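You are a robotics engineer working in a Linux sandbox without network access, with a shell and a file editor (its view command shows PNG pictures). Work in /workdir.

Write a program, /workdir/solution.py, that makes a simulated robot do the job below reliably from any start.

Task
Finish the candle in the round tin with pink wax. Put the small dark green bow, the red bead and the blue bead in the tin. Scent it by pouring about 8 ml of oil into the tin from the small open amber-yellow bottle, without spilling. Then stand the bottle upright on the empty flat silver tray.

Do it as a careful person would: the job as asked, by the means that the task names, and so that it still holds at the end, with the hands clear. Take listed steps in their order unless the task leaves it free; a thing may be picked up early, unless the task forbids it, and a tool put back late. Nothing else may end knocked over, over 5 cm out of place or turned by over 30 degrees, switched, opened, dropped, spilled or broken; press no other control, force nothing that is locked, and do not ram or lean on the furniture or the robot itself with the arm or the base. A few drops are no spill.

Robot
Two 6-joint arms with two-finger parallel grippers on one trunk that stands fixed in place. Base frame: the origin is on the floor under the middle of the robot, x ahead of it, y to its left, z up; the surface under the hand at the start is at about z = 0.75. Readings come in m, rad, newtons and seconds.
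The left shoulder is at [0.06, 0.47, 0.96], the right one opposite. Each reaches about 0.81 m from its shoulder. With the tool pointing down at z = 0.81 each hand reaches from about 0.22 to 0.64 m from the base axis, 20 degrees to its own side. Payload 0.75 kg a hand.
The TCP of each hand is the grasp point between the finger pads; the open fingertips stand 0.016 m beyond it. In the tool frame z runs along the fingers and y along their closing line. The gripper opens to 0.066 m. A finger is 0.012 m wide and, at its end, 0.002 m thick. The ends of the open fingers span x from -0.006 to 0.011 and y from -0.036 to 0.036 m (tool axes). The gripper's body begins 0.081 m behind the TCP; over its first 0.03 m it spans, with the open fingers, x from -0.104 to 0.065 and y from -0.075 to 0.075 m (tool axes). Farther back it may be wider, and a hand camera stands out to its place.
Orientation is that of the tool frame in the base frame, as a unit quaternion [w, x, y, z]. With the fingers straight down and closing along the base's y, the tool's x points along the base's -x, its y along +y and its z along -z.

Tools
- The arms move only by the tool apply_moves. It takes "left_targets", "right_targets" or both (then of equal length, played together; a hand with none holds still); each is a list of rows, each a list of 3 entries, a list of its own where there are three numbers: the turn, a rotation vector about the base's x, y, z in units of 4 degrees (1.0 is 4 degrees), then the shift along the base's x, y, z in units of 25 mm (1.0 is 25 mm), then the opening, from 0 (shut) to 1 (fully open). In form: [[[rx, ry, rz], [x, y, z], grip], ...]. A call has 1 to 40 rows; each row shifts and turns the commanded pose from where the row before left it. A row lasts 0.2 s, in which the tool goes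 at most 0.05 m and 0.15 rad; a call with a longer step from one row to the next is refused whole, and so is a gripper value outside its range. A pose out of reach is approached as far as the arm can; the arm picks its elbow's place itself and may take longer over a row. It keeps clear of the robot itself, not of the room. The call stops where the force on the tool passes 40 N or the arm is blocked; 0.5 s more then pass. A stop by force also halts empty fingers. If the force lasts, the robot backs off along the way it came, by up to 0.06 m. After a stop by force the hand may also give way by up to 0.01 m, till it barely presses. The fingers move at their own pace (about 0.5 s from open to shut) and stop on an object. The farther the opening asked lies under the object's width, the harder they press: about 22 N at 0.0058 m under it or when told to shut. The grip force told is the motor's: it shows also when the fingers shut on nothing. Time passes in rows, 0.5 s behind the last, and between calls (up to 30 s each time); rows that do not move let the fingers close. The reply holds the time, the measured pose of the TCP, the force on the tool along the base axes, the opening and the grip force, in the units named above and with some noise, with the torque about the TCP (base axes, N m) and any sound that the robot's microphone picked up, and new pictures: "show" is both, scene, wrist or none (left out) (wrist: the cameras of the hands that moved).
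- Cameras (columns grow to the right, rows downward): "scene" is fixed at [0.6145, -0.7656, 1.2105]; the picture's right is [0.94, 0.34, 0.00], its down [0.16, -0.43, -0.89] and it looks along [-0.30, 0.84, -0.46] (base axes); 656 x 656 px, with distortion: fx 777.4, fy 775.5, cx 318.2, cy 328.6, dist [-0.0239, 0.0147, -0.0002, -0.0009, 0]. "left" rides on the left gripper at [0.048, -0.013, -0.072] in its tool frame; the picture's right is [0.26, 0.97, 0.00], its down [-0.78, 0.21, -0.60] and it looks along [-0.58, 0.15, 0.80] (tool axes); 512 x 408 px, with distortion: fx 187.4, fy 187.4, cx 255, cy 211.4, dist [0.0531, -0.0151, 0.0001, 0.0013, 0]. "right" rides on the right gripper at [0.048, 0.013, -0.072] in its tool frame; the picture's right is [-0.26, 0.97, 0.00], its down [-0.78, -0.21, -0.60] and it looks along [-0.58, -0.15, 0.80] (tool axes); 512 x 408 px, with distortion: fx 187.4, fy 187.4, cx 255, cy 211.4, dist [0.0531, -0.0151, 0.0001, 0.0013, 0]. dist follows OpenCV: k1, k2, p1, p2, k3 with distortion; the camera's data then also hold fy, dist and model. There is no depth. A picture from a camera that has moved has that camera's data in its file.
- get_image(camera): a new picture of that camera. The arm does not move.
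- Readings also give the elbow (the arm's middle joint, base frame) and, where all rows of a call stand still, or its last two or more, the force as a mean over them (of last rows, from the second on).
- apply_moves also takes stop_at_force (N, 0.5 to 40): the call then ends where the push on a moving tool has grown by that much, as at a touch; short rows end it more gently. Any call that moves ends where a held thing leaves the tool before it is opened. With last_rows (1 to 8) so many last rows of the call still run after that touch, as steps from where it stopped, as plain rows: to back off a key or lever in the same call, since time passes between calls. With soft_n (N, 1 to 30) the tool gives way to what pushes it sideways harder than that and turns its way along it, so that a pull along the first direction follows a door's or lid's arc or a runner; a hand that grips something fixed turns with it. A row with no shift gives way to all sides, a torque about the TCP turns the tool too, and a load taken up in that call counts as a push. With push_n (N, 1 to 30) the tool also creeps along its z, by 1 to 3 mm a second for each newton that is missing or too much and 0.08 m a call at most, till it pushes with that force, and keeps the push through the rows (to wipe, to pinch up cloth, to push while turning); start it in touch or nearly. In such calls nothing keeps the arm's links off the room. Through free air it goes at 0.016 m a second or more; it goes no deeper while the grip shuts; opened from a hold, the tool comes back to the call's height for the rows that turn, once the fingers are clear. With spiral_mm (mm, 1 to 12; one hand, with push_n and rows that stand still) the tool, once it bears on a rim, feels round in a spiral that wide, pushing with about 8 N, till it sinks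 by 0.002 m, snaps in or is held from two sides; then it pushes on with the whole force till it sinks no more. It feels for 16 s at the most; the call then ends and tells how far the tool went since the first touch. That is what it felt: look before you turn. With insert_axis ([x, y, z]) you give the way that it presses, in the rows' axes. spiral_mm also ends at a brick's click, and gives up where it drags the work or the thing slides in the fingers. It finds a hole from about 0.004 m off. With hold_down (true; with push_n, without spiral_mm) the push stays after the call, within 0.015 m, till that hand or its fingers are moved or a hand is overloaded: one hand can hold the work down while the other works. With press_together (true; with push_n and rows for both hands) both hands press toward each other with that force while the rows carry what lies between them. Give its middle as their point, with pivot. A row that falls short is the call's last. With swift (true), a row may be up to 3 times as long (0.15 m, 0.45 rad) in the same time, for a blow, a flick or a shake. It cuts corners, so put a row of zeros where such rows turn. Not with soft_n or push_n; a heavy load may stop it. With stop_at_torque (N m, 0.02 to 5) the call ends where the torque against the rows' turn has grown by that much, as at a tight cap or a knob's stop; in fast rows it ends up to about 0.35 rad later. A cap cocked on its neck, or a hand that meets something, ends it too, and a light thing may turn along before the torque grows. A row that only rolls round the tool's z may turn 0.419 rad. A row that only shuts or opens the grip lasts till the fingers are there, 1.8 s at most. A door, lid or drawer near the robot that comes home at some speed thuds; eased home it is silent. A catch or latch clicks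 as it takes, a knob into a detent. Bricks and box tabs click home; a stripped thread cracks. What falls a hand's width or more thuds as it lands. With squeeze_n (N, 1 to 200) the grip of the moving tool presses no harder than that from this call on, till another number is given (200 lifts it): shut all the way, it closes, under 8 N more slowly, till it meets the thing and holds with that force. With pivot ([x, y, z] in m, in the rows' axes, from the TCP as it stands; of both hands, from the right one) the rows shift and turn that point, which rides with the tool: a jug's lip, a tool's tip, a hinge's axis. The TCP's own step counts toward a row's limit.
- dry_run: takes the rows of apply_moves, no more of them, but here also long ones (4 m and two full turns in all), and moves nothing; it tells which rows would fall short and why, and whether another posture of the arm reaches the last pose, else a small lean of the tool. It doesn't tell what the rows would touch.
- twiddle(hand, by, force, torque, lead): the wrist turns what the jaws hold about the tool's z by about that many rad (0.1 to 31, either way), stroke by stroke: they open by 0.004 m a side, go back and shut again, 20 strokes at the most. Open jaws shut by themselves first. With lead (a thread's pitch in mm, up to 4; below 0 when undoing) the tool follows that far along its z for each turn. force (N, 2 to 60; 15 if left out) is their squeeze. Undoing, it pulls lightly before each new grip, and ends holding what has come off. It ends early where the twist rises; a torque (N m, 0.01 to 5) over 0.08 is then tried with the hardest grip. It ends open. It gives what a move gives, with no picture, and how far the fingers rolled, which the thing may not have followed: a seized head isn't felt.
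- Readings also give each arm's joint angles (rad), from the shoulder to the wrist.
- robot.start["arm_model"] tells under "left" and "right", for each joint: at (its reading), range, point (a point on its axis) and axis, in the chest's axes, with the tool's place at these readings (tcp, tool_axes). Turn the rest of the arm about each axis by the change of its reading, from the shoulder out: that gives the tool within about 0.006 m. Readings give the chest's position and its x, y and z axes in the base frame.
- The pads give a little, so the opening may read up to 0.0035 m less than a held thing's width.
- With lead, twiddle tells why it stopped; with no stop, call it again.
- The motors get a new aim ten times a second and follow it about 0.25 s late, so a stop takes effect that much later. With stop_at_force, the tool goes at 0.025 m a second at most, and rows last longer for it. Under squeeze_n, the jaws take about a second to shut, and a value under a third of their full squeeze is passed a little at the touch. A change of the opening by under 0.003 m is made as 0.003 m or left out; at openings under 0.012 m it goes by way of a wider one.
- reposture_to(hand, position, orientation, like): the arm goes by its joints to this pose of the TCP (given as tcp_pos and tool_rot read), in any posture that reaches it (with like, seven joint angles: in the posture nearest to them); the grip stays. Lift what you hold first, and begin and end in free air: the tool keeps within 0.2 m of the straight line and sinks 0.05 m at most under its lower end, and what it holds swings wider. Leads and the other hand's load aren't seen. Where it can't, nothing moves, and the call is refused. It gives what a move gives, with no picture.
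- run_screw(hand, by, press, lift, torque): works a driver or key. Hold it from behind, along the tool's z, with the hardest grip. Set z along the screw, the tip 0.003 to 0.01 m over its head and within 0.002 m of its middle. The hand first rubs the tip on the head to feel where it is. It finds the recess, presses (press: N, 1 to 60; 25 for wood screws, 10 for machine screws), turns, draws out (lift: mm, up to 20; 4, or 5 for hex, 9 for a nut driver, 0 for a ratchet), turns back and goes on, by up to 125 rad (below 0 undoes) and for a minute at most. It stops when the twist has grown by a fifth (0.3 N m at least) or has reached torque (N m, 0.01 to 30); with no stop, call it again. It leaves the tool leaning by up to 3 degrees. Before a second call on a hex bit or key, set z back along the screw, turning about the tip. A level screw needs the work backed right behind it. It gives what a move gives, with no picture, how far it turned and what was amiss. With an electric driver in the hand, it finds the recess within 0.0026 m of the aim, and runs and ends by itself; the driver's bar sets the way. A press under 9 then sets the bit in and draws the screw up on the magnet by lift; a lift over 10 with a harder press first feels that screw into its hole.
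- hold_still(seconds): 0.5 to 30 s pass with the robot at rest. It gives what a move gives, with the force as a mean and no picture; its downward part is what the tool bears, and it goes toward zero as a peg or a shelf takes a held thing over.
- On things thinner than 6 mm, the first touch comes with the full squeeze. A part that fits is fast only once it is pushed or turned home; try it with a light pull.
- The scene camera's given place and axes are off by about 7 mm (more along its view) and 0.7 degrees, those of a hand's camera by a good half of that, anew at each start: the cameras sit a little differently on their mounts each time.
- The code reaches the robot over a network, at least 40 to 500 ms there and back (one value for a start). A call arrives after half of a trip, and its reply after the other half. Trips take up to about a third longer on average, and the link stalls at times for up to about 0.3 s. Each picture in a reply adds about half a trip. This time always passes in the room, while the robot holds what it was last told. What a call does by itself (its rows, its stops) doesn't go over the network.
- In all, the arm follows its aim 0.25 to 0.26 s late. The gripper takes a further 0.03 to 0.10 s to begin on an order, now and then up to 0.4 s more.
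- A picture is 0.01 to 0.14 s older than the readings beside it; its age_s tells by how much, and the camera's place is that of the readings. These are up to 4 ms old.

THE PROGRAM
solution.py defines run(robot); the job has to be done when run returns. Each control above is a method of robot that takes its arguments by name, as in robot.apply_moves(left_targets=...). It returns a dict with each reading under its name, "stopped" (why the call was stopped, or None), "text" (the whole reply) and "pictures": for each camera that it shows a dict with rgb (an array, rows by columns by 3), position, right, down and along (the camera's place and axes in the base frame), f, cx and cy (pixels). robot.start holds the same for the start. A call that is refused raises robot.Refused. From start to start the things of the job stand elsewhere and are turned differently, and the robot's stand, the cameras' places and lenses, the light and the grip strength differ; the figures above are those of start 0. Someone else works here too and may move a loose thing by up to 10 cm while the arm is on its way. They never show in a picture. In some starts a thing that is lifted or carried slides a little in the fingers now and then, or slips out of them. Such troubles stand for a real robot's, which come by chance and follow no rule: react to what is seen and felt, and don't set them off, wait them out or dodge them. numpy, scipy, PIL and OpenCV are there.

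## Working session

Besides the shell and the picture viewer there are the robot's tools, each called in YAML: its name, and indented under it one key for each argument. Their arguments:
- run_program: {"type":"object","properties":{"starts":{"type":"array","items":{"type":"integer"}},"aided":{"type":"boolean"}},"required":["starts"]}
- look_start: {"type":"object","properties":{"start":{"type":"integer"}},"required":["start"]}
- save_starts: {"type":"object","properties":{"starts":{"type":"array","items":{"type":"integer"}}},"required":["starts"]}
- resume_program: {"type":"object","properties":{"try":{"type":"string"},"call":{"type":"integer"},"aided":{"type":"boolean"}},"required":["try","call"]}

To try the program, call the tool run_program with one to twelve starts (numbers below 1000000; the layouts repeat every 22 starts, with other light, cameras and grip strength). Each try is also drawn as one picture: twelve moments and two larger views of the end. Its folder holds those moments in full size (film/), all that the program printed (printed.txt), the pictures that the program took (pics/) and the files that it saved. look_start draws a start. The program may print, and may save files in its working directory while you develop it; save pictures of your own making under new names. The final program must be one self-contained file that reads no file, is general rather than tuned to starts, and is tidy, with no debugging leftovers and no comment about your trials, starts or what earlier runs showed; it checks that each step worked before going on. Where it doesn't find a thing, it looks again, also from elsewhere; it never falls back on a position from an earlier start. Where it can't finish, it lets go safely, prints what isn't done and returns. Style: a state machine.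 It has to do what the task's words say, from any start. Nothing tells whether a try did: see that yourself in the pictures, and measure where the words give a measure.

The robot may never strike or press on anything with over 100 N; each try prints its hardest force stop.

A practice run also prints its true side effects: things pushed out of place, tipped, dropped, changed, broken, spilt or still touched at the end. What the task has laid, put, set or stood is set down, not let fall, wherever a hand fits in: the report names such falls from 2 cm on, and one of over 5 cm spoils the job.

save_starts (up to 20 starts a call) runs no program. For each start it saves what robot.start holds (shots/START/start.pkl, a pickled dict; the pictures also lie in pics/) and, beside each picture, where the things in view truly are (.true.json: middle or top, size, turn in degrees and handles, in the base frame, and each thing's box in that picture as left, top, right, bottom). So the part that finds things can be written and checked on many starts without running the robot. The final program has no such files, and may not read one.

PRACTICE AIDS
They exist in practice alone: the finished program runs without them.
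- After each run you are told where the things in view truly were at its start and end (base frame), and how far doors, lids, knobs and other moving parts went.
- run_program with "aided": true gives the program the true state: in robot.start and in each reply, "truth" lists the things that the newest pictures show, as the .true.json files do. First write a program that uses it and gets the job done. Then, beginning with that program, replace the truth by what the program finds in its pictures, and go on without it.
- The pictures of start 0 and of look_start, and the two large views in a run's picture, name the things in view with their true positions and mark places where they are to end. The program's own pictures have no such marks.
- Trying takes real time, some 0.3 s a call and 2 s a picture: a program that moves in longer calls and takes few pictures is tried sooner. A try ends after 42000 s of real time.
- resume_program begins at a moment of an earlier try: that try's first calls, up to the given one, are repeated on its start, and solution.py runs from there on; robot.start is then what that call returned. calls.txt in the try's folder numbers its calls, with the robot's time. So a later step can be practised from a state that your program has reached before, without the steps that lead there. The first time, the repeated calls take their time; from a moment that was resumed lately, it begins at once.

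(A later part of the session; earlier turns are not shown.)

View /workdir/viz/scene0.png

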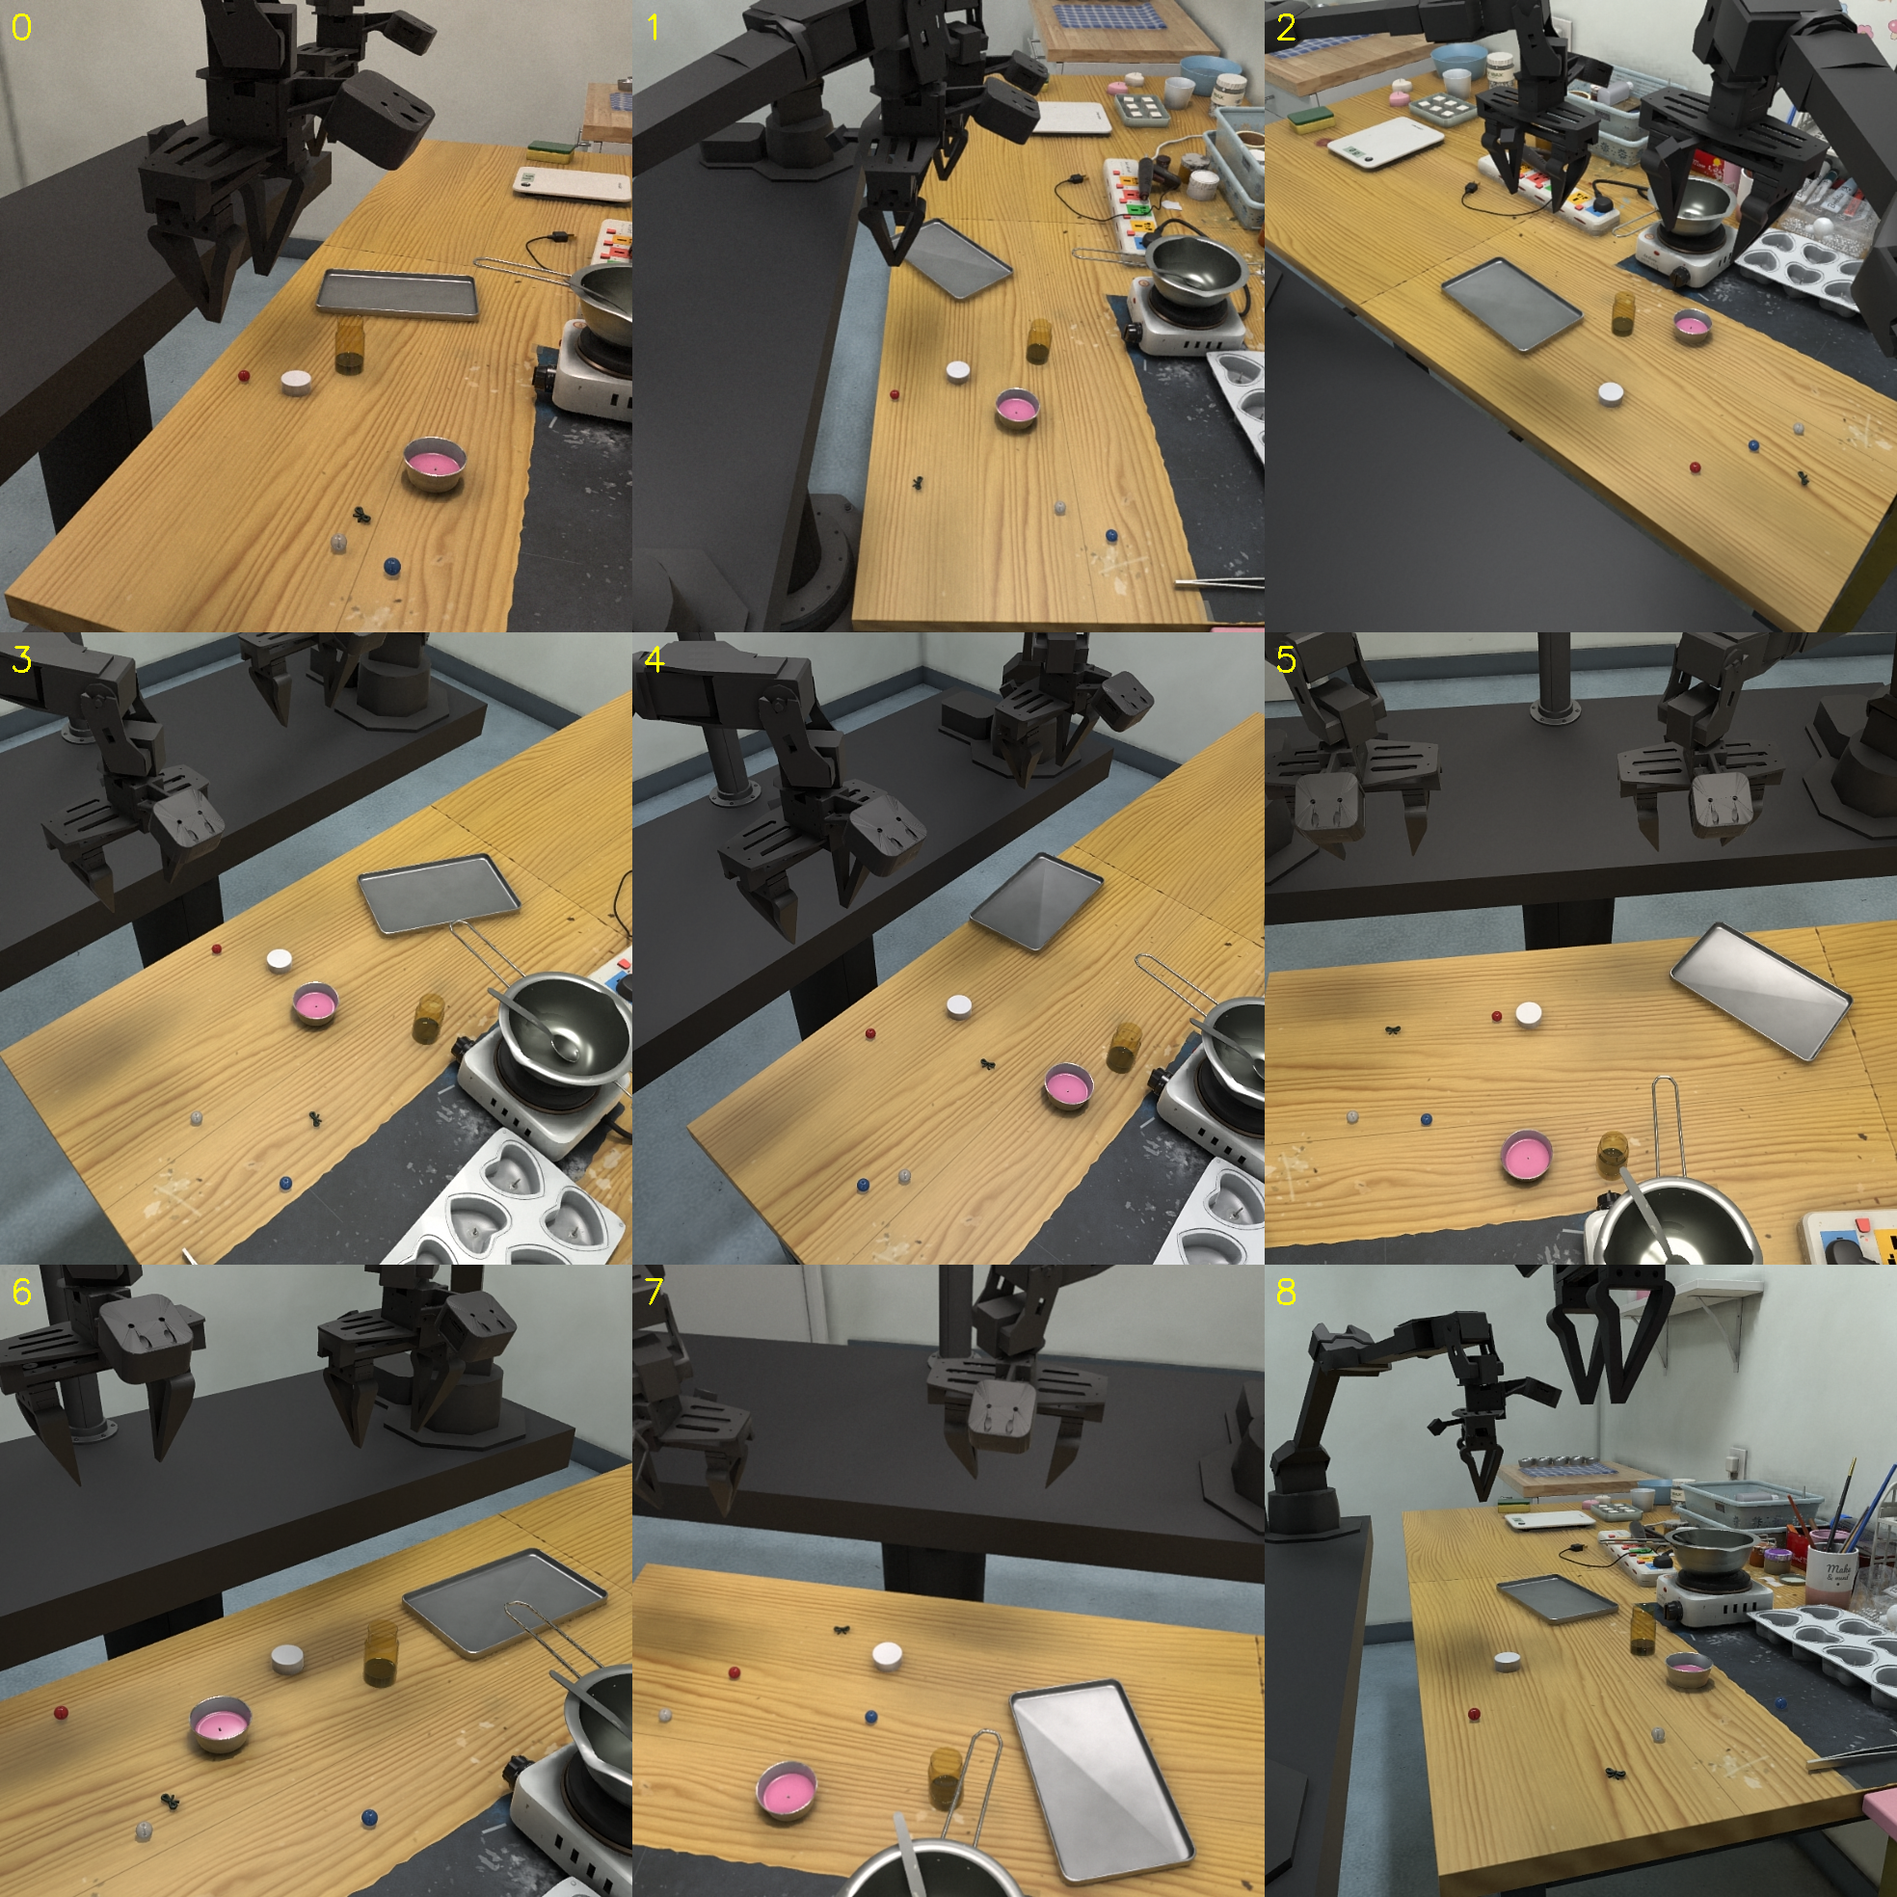

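View /workdir/viz/scene1.png

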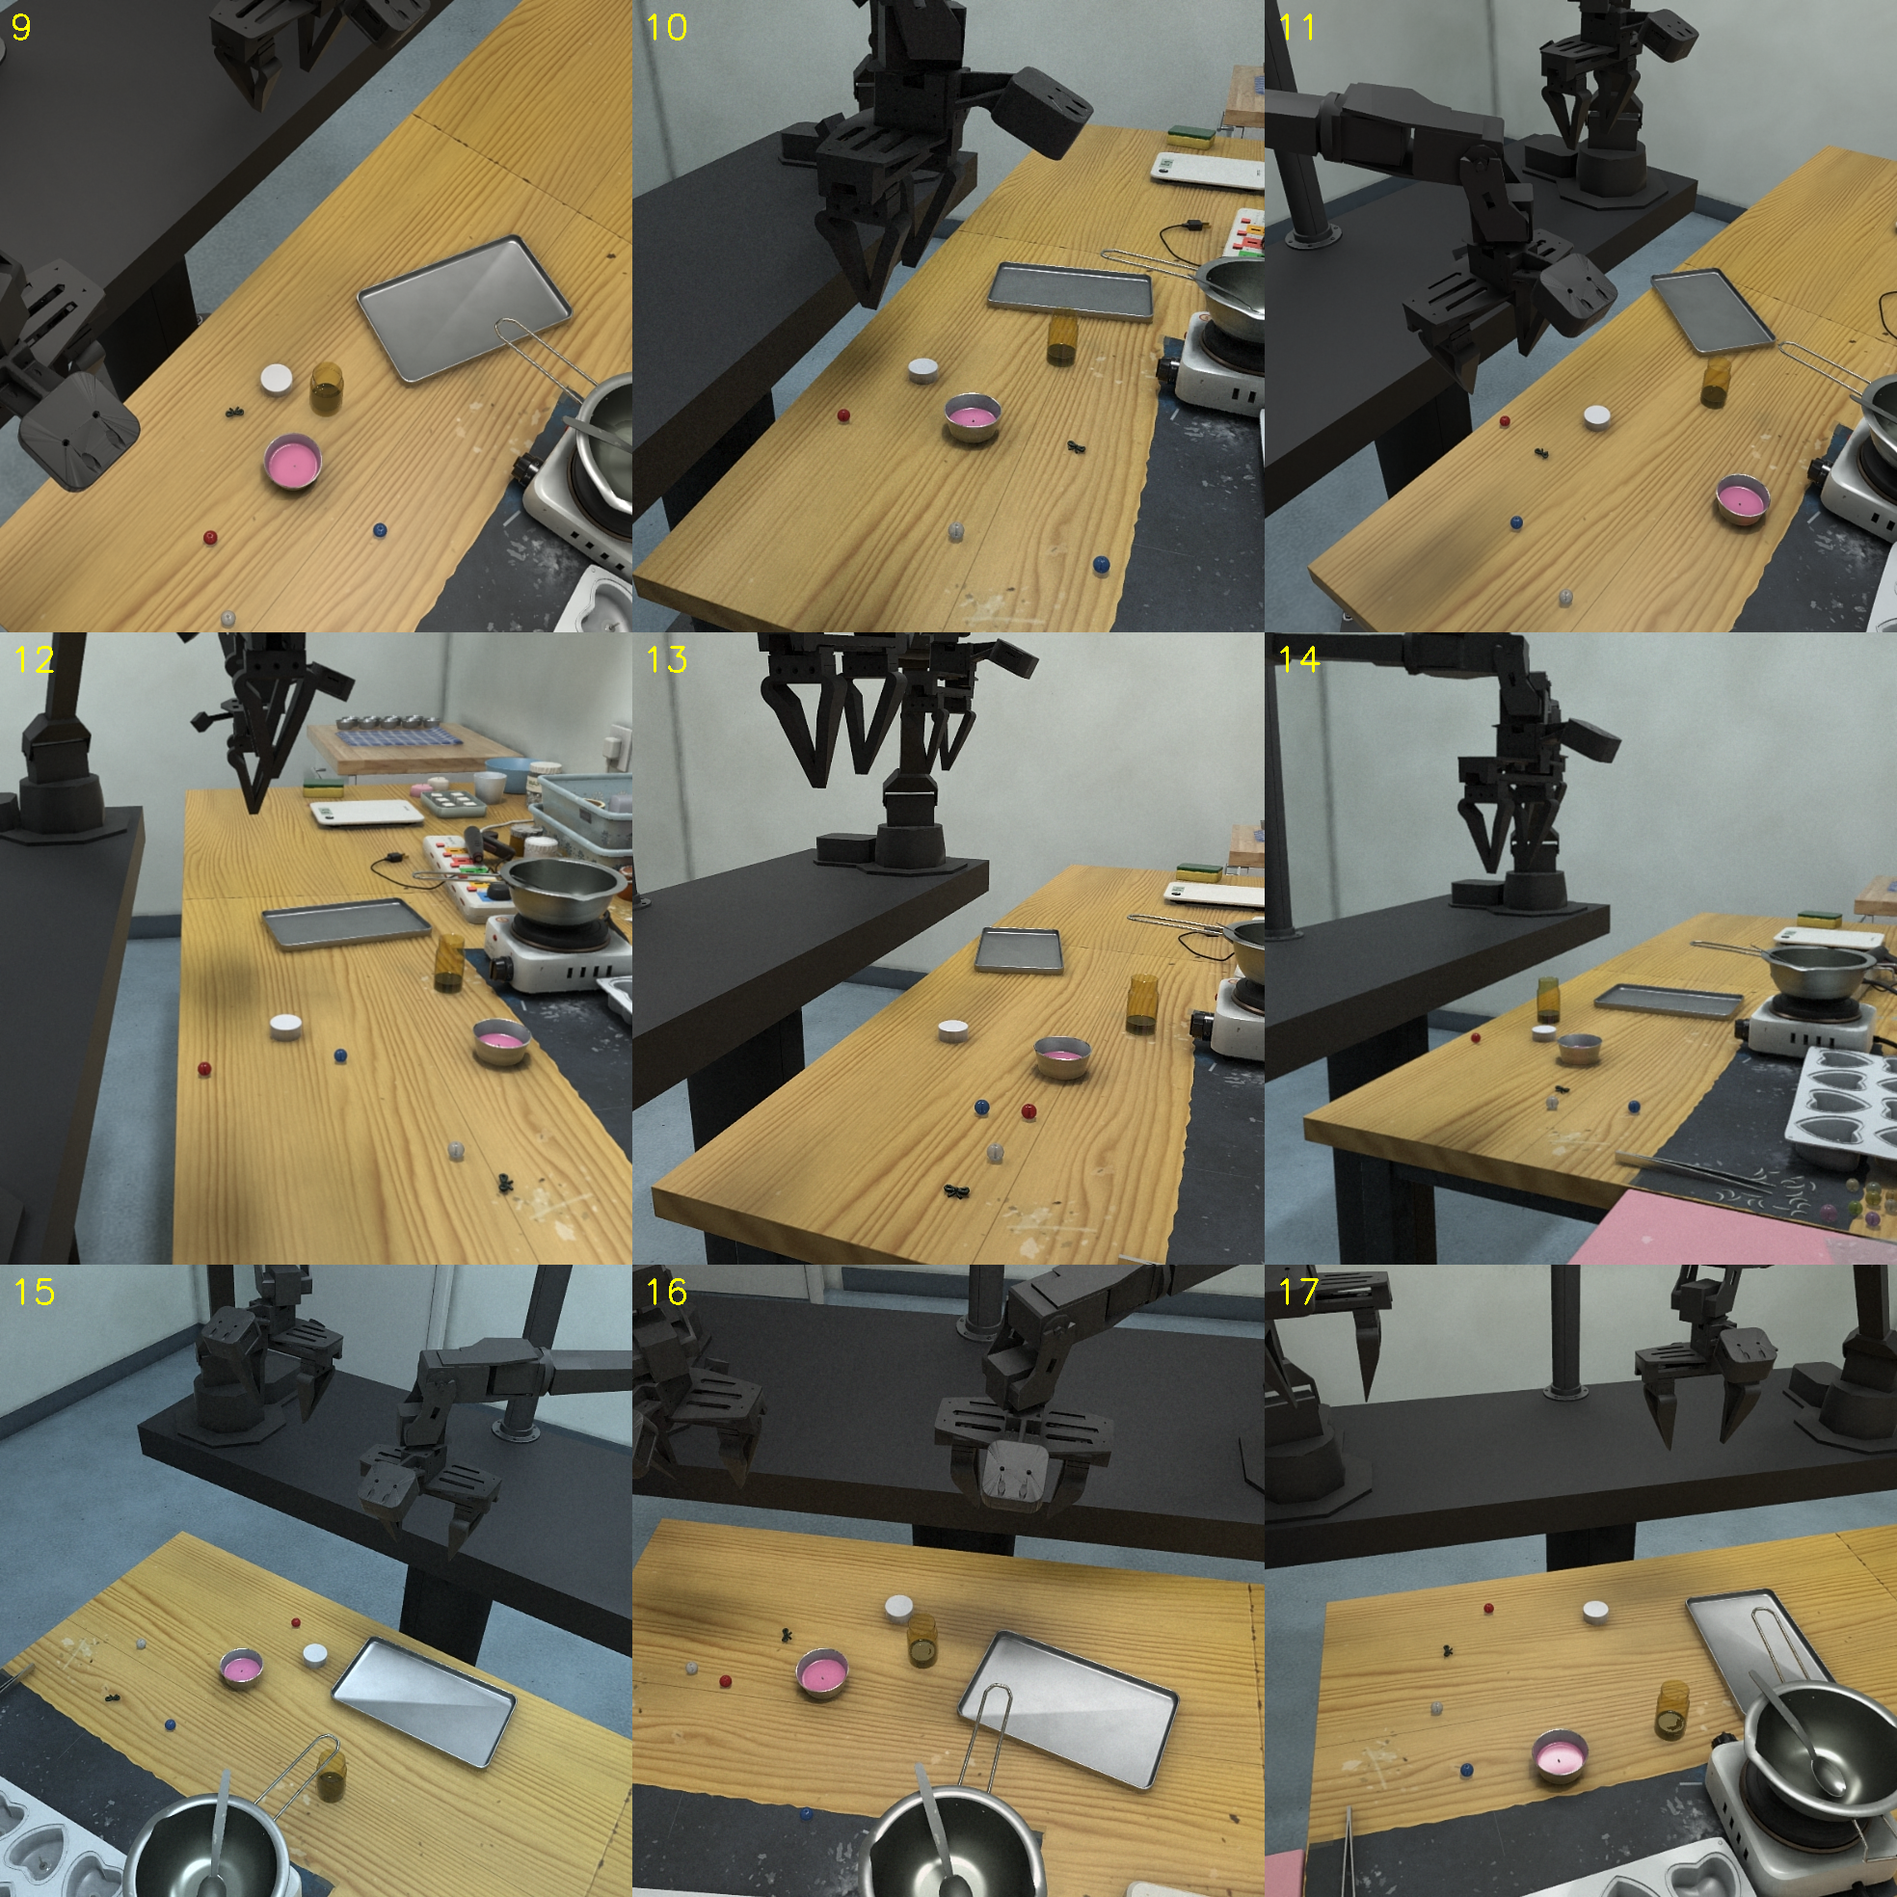

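View /workdir/viz/scene2.png

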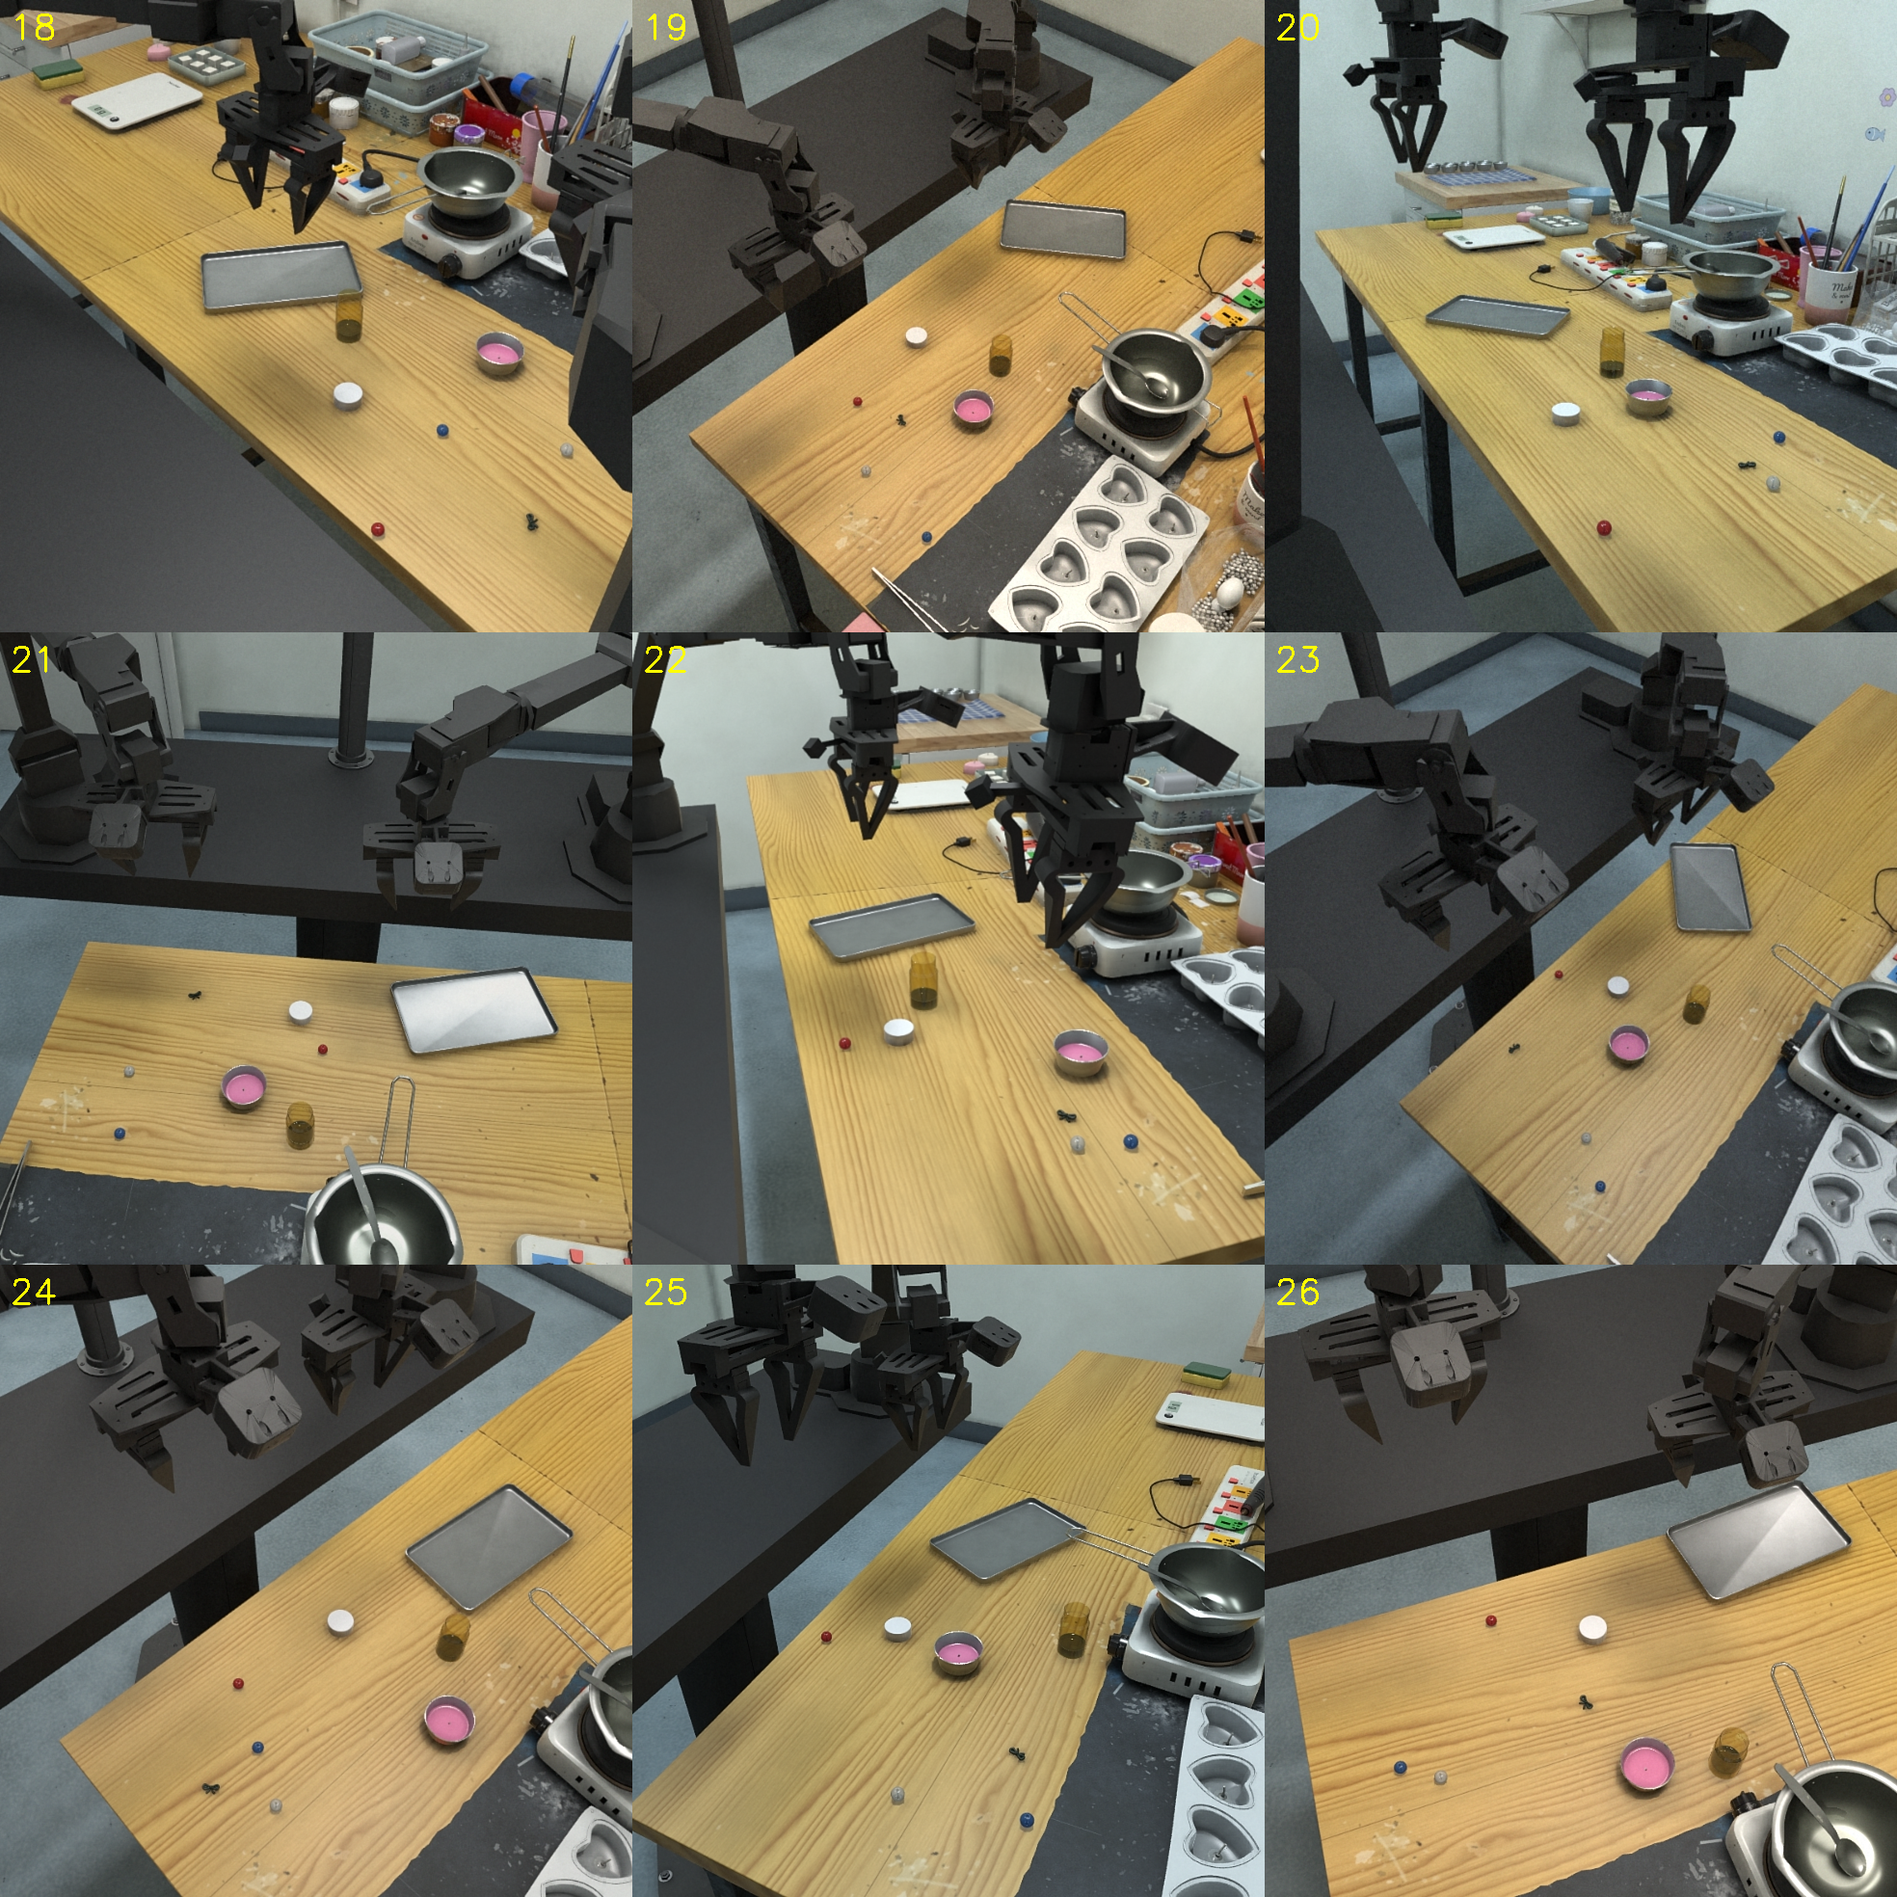

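```bash
cd /workdir; cat > dev/crops.py <<'E'
import cv2,numpy as np,json,sys
def crops(name,cam,starts,half,z,ncol):
    out=[]
    for s in starts:
        im=cv2.imread(f'shots/{s}/pics/000_{cam}.png')
        T={t['name']:t for t in json.load(open(f'shots/{s}/pics/000_{cam}.true.json'))['things']}
        if name not in T or 'box' not in T[name]: c=np.zeros((2*half*z,2*half*z,3),np.uint8)
        else:
            b=T[name]['box']; c=cv2.getRectSubPix(im,(2*half,2*half),((b[0]+b[2])//2+.5,(b[1]+b[3])//2+.5)); c=cv2.resize(c,None,fx=z,fy=z,interpolation=cv2.INTER_CUBIC)
        cv2.putText(c,str(s),(3,18),0,.6,(255,255,255),2); out.append(c)
    while len(out)%ncol: out.append(out[0]*0)
    return np.vstack([np.hstack(out[i:i+ncol]) for i in range(0,len(out),ncol)])
cv2.imwrite('viz/bottles.png',crops('yellow fragrance oil bottle','scene',range(24),42,3,6))
E
python3 dev/crops.py
```

```text
(no output)
```

View /workdir/viz/bottles.png

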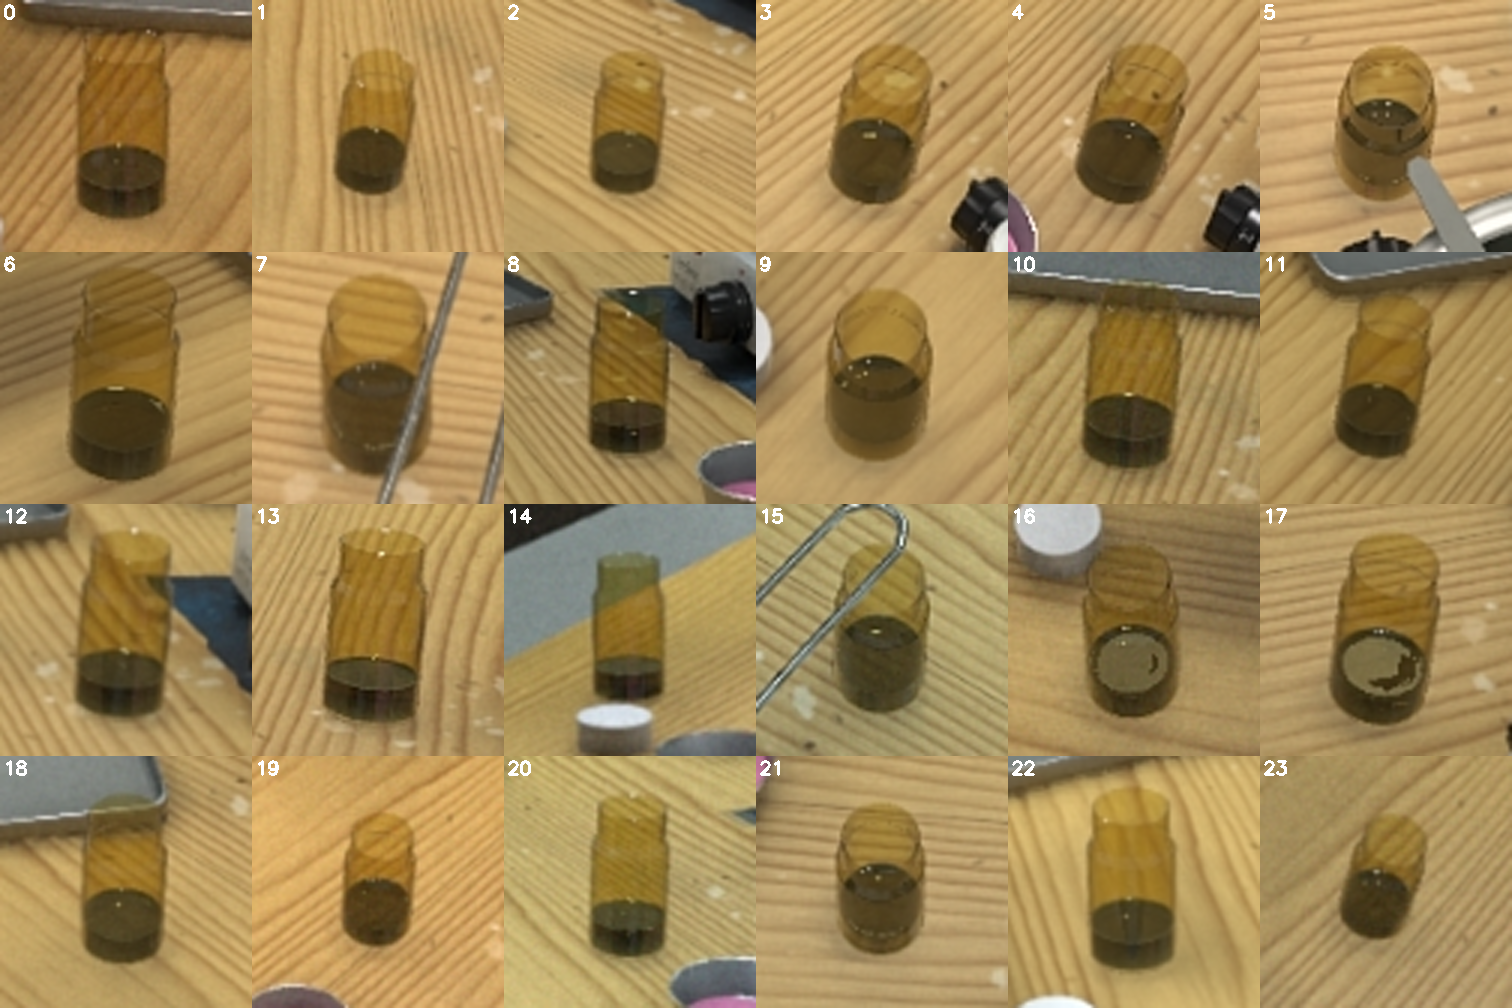

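```bash
cd /workdir; cat > dev/pnp0.py <<'E'
import cv2,numpy as np,json,pickle
from scipy.spatial.transform import Rotation as Rot
from scipy.optimize import least_squares
np.set_printoptions(precision=1,suppress=True,linewidth=150)
for s in range(0,16):
    st=pickle.load(open(f'shots/{s}/start.pkl','rb'))
    for cam in ['left','right','scene']:
        p=st['pictures'][cam]
        T=json.load(open(f'shots/{s}/pics/000_{cam}.true.json'))['things']
        X=[];U=[]
        h,w=p['rgb'].shape[:2]
        for t in T:
            if 'box' in t and any(k in t['name'] for k in['bead','bow','cap']):
                b=t['box']
                if b[0]>0 and b[1]>0 and b[2]<w and b[3]<h:
                    X.append(t['centre']);U.append([(b[0]+b[2])/2,(b[1]+b[3])/2])
        if len(X)<3: continue
        X=np.array(X);U=np.array(U)
        R=np.array([p['right'],p['down'],p['along']]).T;K=np.array([[p['f'],0,p['cx']],[0,p['fy'],p['cy']],[0,0,1]])
        def pr(d):
            R2=Rot.from_rotvec(d[:3]).as_matrix()@R
            return cv2.projectPoints((X-p['position']-d[3:])@R2,np.zeros(3),np.zeros(3),K,p['dist'])[0][:,0]-U
        r=least_squares(lambda d:np.r_[pr(d).ravel(),d[3:]/0.008,d[:3]/0.08],np.zeros(6))
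        print(s,cam,len(X),'e0',np.abs(pr(np.zeros(6))).mean().round(1),'rot',np.degrees(r.x[:3]),'t',r.x[3:]*1e3,'res',np.abs(pr(r.x)).mean().round(2), p['dist']*100,p['cx'],p['cy'])
E
python3 dev/pnp0.py
```

```text
0 left 5 e0 4.5 rot [-1.6  1.5  1.8] t [ 3.4 -2.3 -2.1] res 0.23 [ 5.3 -1.5  0.   0.1  0. ] 255.0 211.4
0 right 3 e0 7.8 rot [ 3.6  1.3 -2.8] t [-0.6  2.2 -0.2] res 0.23 [ 5.3 -1.5  0.   0.1  0. ] 255.0 211.4
0 scene 5 e0 3.5 rot [ 0.1  0.5 -0.2] t [2.1 2.8 0.6] res 0.5 [-2.4  1.5 -0.  -0.1  0. ] 318.2 328.6
1 left 4 e0 23.5 rot [-1.7  1.2 -5.5] t [-2.5  2.5  4.9] res 0.18 [ 5.3 -1.5  0.   0.1  0. ] 255.0 211.4
1 right 5 e0 3.7 rot [-0.8 -0.3 -1.9] t [ 0.9  1.2 -3.3] res 0.19 [ 5.3 -1.5  0.   0.1  0. ] 255.0 211.4
1 scene 5 e0 8.8 rot [ 0.7 -0.6 -0.2] t [ 0.8  2.9 -1.1] res 0.17 [-2.4  1.5 -0.  -0.1  0. ] 318.2 328.6
2 left 5 e0 6.2 rot [-1.9  0.6  0.8] t [1.2 1.2 0.8] res 0.2 [ 5.3 -1.5  0.   0.1  0. ] 255.0 211.4
2 right 5 e0 5.3 rot [ 2.4  1.  -2.4] t [-0.1  0.6 -1.4] res 0.12 [ 5.3 -1.5  0.   0.1  0. ] 255.0 211.4
2 scene 5 e0 2.2 rot [-0.3 -0.3  0.4] t [ 4.3  3.1 -3.5] res 0.4 [-2.4  1.5 -0.  -0.1  0. ] 318.2 328.6
3 left 3 e0 4.1 rot [ 0.4 -2.1 -1.9] t [0.1 0.6 2.2] res 0.11 [ 5.3 -1.5  0.   0.1  0. ] 255.0 211.4
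3 right 4 e0 8.0 rot [-4.  -1.9  3.4] t [ 1.2 -0.7  0.1] res 0.14 [ 5.3 -1.5  0.   0.1  0. ] 255.0 211.4
3 scene 5 e0 1.1 rot [ 0.2 -0.2  0. ] t [-0.3 -1.1  1.6] res 0.18 [-2.4  1.5 -0.  -0.1  0. ] 318.2 328.6
4 left 3 e0 15.4 rot [ 5.  -0.1 -2.7] t [-2.9  5.4  4. ] res 0.24 [ 5.3 -1.5  0.   0.1  0. ] 255.0 211.4
4 right 5 e0 6.8 rot [-2.1 -2.4  4.6] t [ 2.1  0.7 -4.7] res 0.09 [ 5.3 -1.5  0.   0.1  0. ] 255.0 211.4
4 scene 5 e0 2.2 rot [-0.4 -0.1  0.1] t [-5.1  5.1 -6.5] res 0.24 [-2.4  1.5 -0.  -0.1  0. ] 318.2 328.6
5 right 5 e0 5.6 rot [ 1.1 -1.9 -1.8] t [ 1.5  2.2 -7.8] res 0.2 [ 5.3 -1.5  0.   0.1  0. ] 255.0 211.4
5 scene 5 e0 2.3 rot [0.1 0.1 0.5] t [ 2.4 -1.   4.8] res 0.25 [-2.4  1.5 -0.  -0.1  0. ] 318.2 328.6
6 left 3 e0 6.4 rot [-0.7  0.5 -1. ] t [-0.4 -0.4 -0.6] res 0.15 [ 5.3 -1.5  0.   0.1  0. ] 255.0 211.4
6 right 5 e0 4.4 rot [ 1.7  0.6 -0.4] t [ 2.7  0.9 -2.9] res 0.23 [ 5.3 -1.5  0.   0.1  0. ] 255.0 211.4
6 scene 5 e0 8.2 rot [ 0.3  0.1 -0.4] t [-5.8  5.7 -4.3] res 0.38 [-2.4  1.5 -0.  -0.1  0. ] 318.2 328.6
7 left 4 e0 8.2 rot [ 0.5  0.6 -2.8] t [-5.1  6.3 -0.2] res 0.3 [ 5.3 -1.5  0.   0.1  0. ] 255.0 211.4
7 right 5 e0 1.9 rot [-0.5  0.5 -1.7] t [ 1.2  3.1 -0.5] res 0.19 [ 5.3 -1.5  0.   0.1  0. ] 255.0 211.4
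7 scene 5 e0 1.7 rot [ 0.  -0.2 -0.2] t [-5.1 -2.3 -5. ] res 0.19 [-2.4  1.5 -0.  -0.1  0. ] 318.2 328.6
8 right 3 e0 3.1 rot [-0.9 -1.1  1.2] t [ 2.8 -0.1 -0.9] res 0.25 [ 5.3 -1.5  0.   0.1  0. ] 255.0 211.4
8 scene 5 e0 3.4 rot [ 0.2  0.3 -0.3] t [ -1.6 -10.5  -0.3] res 0.3 [-2.4  1.5 -0.  -0.1  0. ] 318.2 328.6
9 left 3 e0 10.3 rot [-3.2  1.1  0.5] t [-2.6  0.6  1. ] res 0.47 [ 5.3 -1.5  0.   0.1  0. ] 255.0 211.4
9 right 4 e0 2.6 rot [-0.7 -0.4 -1.4] t [-1.3  4.6  4.7] res 0.6 [ 5.3 -1.5  0.   0.1  0. ] 255.0 211.4
9 scene 5 e0 8.8 rot [ 0.2 -0.7 -0.2] t [ 3.5 -2.4  5.8] res 0.18 [-2.4  1.5 -0.  -0.1  0. ] 318.2 328.6
10 left 3 e0 12.1 rot [ 0.6 -2.   3.2] t [ 3.4 -2.2  0.2] res 0.18 [ 5.3 -1.5  0.   0.1  0. ] 255.0 211.4
10 right 4 e0 5.5 rot [0.2 2.7 0.5] t [-1.8 -1.8  3.8] res 0.23 [ 5.3 -1.5  0.   0.1  0. ] 255.0 211.4
10 scene 5 e0 4.7 rot [-0.   0.5 -0. ] t [-4.6 10.  -7.2] res 0.36 [-2.4  1.5 -0.  -0.1  0. ] 318.2 328.6
11 left 4 e0 1.9 rot [-0.2 -0.1  1.1] t [ 1.8 -3.  -3. ] res 0.17 [ 5.3 -1.5  0.   0.1  0. ] 255.0 211.4
11 right 4 e0 4.5 rot [ 1.1  0.6 -4.5] t [ 1.7  2.5 -2.5] res 0.27 [ 5.3 -1.5  0.   0.1  0. ] 255.0 211.4
11 scene 5 e0 11.8 rot [ 1.  -0.1 -0.3] t [-2.7  5.8  0.6] res 0.35 [-2.4  1.5 -0.  -0.1  0. ] 318.2 328.6
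12 left 3 e0 17.6 rot [-3.3 -0.2 -2.2] t [-3.6  3.7  3.1] res 0.26 [ 5.3 -1.5  0.   0.1  0. ] 255.0 211.4
12 right 5 e0 7.6 rot [ 3.  -0.5  1.1] t [ 0.5  1.5 -0.2] res 0.22 [ 5.3 -1.5  0.   0.1  0. ] 255.0 211.4
12 scene 5 e0 5.1 rot [-0.5  0.3  0. ] t [-0.9  6.  -2.1] res 0.26 [-2.4  1.5 -0.  -0.1  0. ] 318.2 328.6
13 left 4 e0 1.9 rot [-0.7  1.3  0.8] t [-2.5  4.3  1.3] res 0.12 [ 5.3 -1.5  0.   0.1  0. ] 255.0 211.4
13 right 5 e0 12.7 rot [4.4 0.7 0.5] t [-2.1  0.2  6. ] res 0.13 [ 5.3 -1.5  0.   0.1  0. ] 255.0 211.4
13 scene 5 e0 1.4 rot [ 0.1 -0.6  0.1] t [-1.8 -3.1  4.3] res 0.33 [-2.4  1.5 -0.  -0.1  0. ] 318.2 328.6
14 right 3 e0 4.8 rot [-1.6 -0.1 -0.9] t [ 0.4 -0.7 -2.4] res 0.22 [ 5.3 -1.5  0.   0.1  0. ] 255.0 211.4
14 scene 5 e0 4.7 rot [-0.4 -0.1 -0. ] t [ 1.7 -4.6 -1.3] res 0.38 [-2.4  1.5 -0.  -0.1  0. ] 318.2 328.6
15 right 4 e0 2.6 rot [ 0.1 -1.1  0.6] t [ 1.1  0.2 -3.1] res 0.26 [ 5.3 -1.5  0.   0.1  0. ] 255.0 211.4
15 scene 5 e0 3.8 rot [0.  0.4 0. ] t [-6.3 -3.3 -7.2] res 0.25 [-2.4  1.5 -0.  -0.1  0. ] 318.2 328.6
```

```bash
cd /workdir; cat > dev/base.py <<'E'
import numpy as np, pickle, math
from scipy.spatial.transform import Rotation as Rot
def quat2R(q): return Rot.from_quat([q[1],q[2],q[3],q[0]]).as_matrix()
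def rv(v): return Rot.from_rotvec(v).as_matrix()
def logR(R): return Rot.from_matrix(R).as_rotvec()
DOWN=np.diag([-1.,1.,-1.])
def toolR(head,tilt,roll=0.):
    return rv([0,0,head])@rv([0,-tilt,0])@DOWN@rv([0,0,roll])
class Arm:
    def __init__(s,robot,side,log):
        s.robot=robot;s.side=side;s.log=log;s.grip=1.0
        s.read(robot.start);s.cp=s.p.copy();s.cR=s.R.copy()
    def read(s,r):
        s.r=r;s.p=np.array(r[s.side+'_tcp_pos']);s.R=quat2R(r[s.side+'_tool_rot']);s.q=np.array(r[s.side+'_joint angles'])
        s.w=r[s.side+'_gripper_width'];s.F=np.array(r[s.side+'_ft_force'])
    def go(s,p=None,R=None,grip=None,v=0.02,w=0.1,hold=0,tag='',**kw):
        p=s.cp if p is None else np.array(p,float);R=s.cR if R is None else R
        if grip is not None:s.grip=grip
        d=p-s.cp;a=logR(R@s.cR.T);n=max(1,math.ceil(np.linalg.norm(d)/v),math.ceil(np.linalg.norm(a)/w))
        rows=[[list(np.degrees(a)/4/n),list(d/n/0.025),s.grip]]*n+[[[0,0,0],[0,0,0],s.grip]]*hold
        while rows:
            k=dict(kw)
            if len(rows)>40:k.pop('show',None)
            r=s.robot.apply_moves(**{s.side+'_targets':rows[:40]},**k);rows=rows[40:]
        s.read(r);s.cp=p;s.cR=R
        s.log.append(dict(tag=tag,side=s.side,cp=p.copy(),cR=R.copy(),r=r))
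        print(tag,s.side,'t',r['t'],'cmd',p.round(4),'err',((s.p-p)*1e3).round(1),np.degrees(logR(s.R@R.T)).round(1),'F',s.F,'w',s.w,'gf',r[s.side+'_grasp_force'],r['stopped'])
        return r
E
cat > solution.py <<'E'
import sys,os
sys.path.insert(0,'/workdir/dev')
from base import *
def run(robot):
    print(os.getcwd(), [m for m in dir(robot) if not m.startswith('_')])
    log=[]
    A=Arm(robot,'right',log)
    r=A.go(hold=1,show='wrist'); print(r['text']); print(r.keys())
    A.go(hold=1); A.go(hold=1)
    for g in [0.5,0.25,0.0,1.0]:
        A.go(grip=g,hold=3,show='wrist',tag='grip')
    for p,R in [((0.45,-0.25,0.92),toolR(0,0)),((0.45,-0.25,0.85),toolR(0,0)),((0.48,-0.28,0.82),toolR(0,0)),((0.48,-0.28,0.82),toolR(0.5,0.3)),((0.48,-0.28,0.82),toolR(0.5,0.6)),((0.48,-0.28,0.82),toolR(0.5,0,1.0)),((0.48,-0.28,0.82),toolR(0.5,0,-1.0))]:
        r=A.go(p,R,show='wrist')
        A.go(hold=2)
    print(r['text'])
    for i in range(6):
        A.go(A.cp+[0.001,0,0])
    for i in range(6):
        A.go(A.cp+[0,0,0.001])
    for i in range(8):
        A.go(A.cp+[0,0,-0.001])
    print(robot.dry_run(right_targets=[[[0,0,0],[12,0,0],1]])['text'])
    pickle.dump(log,open('log.pkl','wb'))
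E
```

```text
(no output)
```

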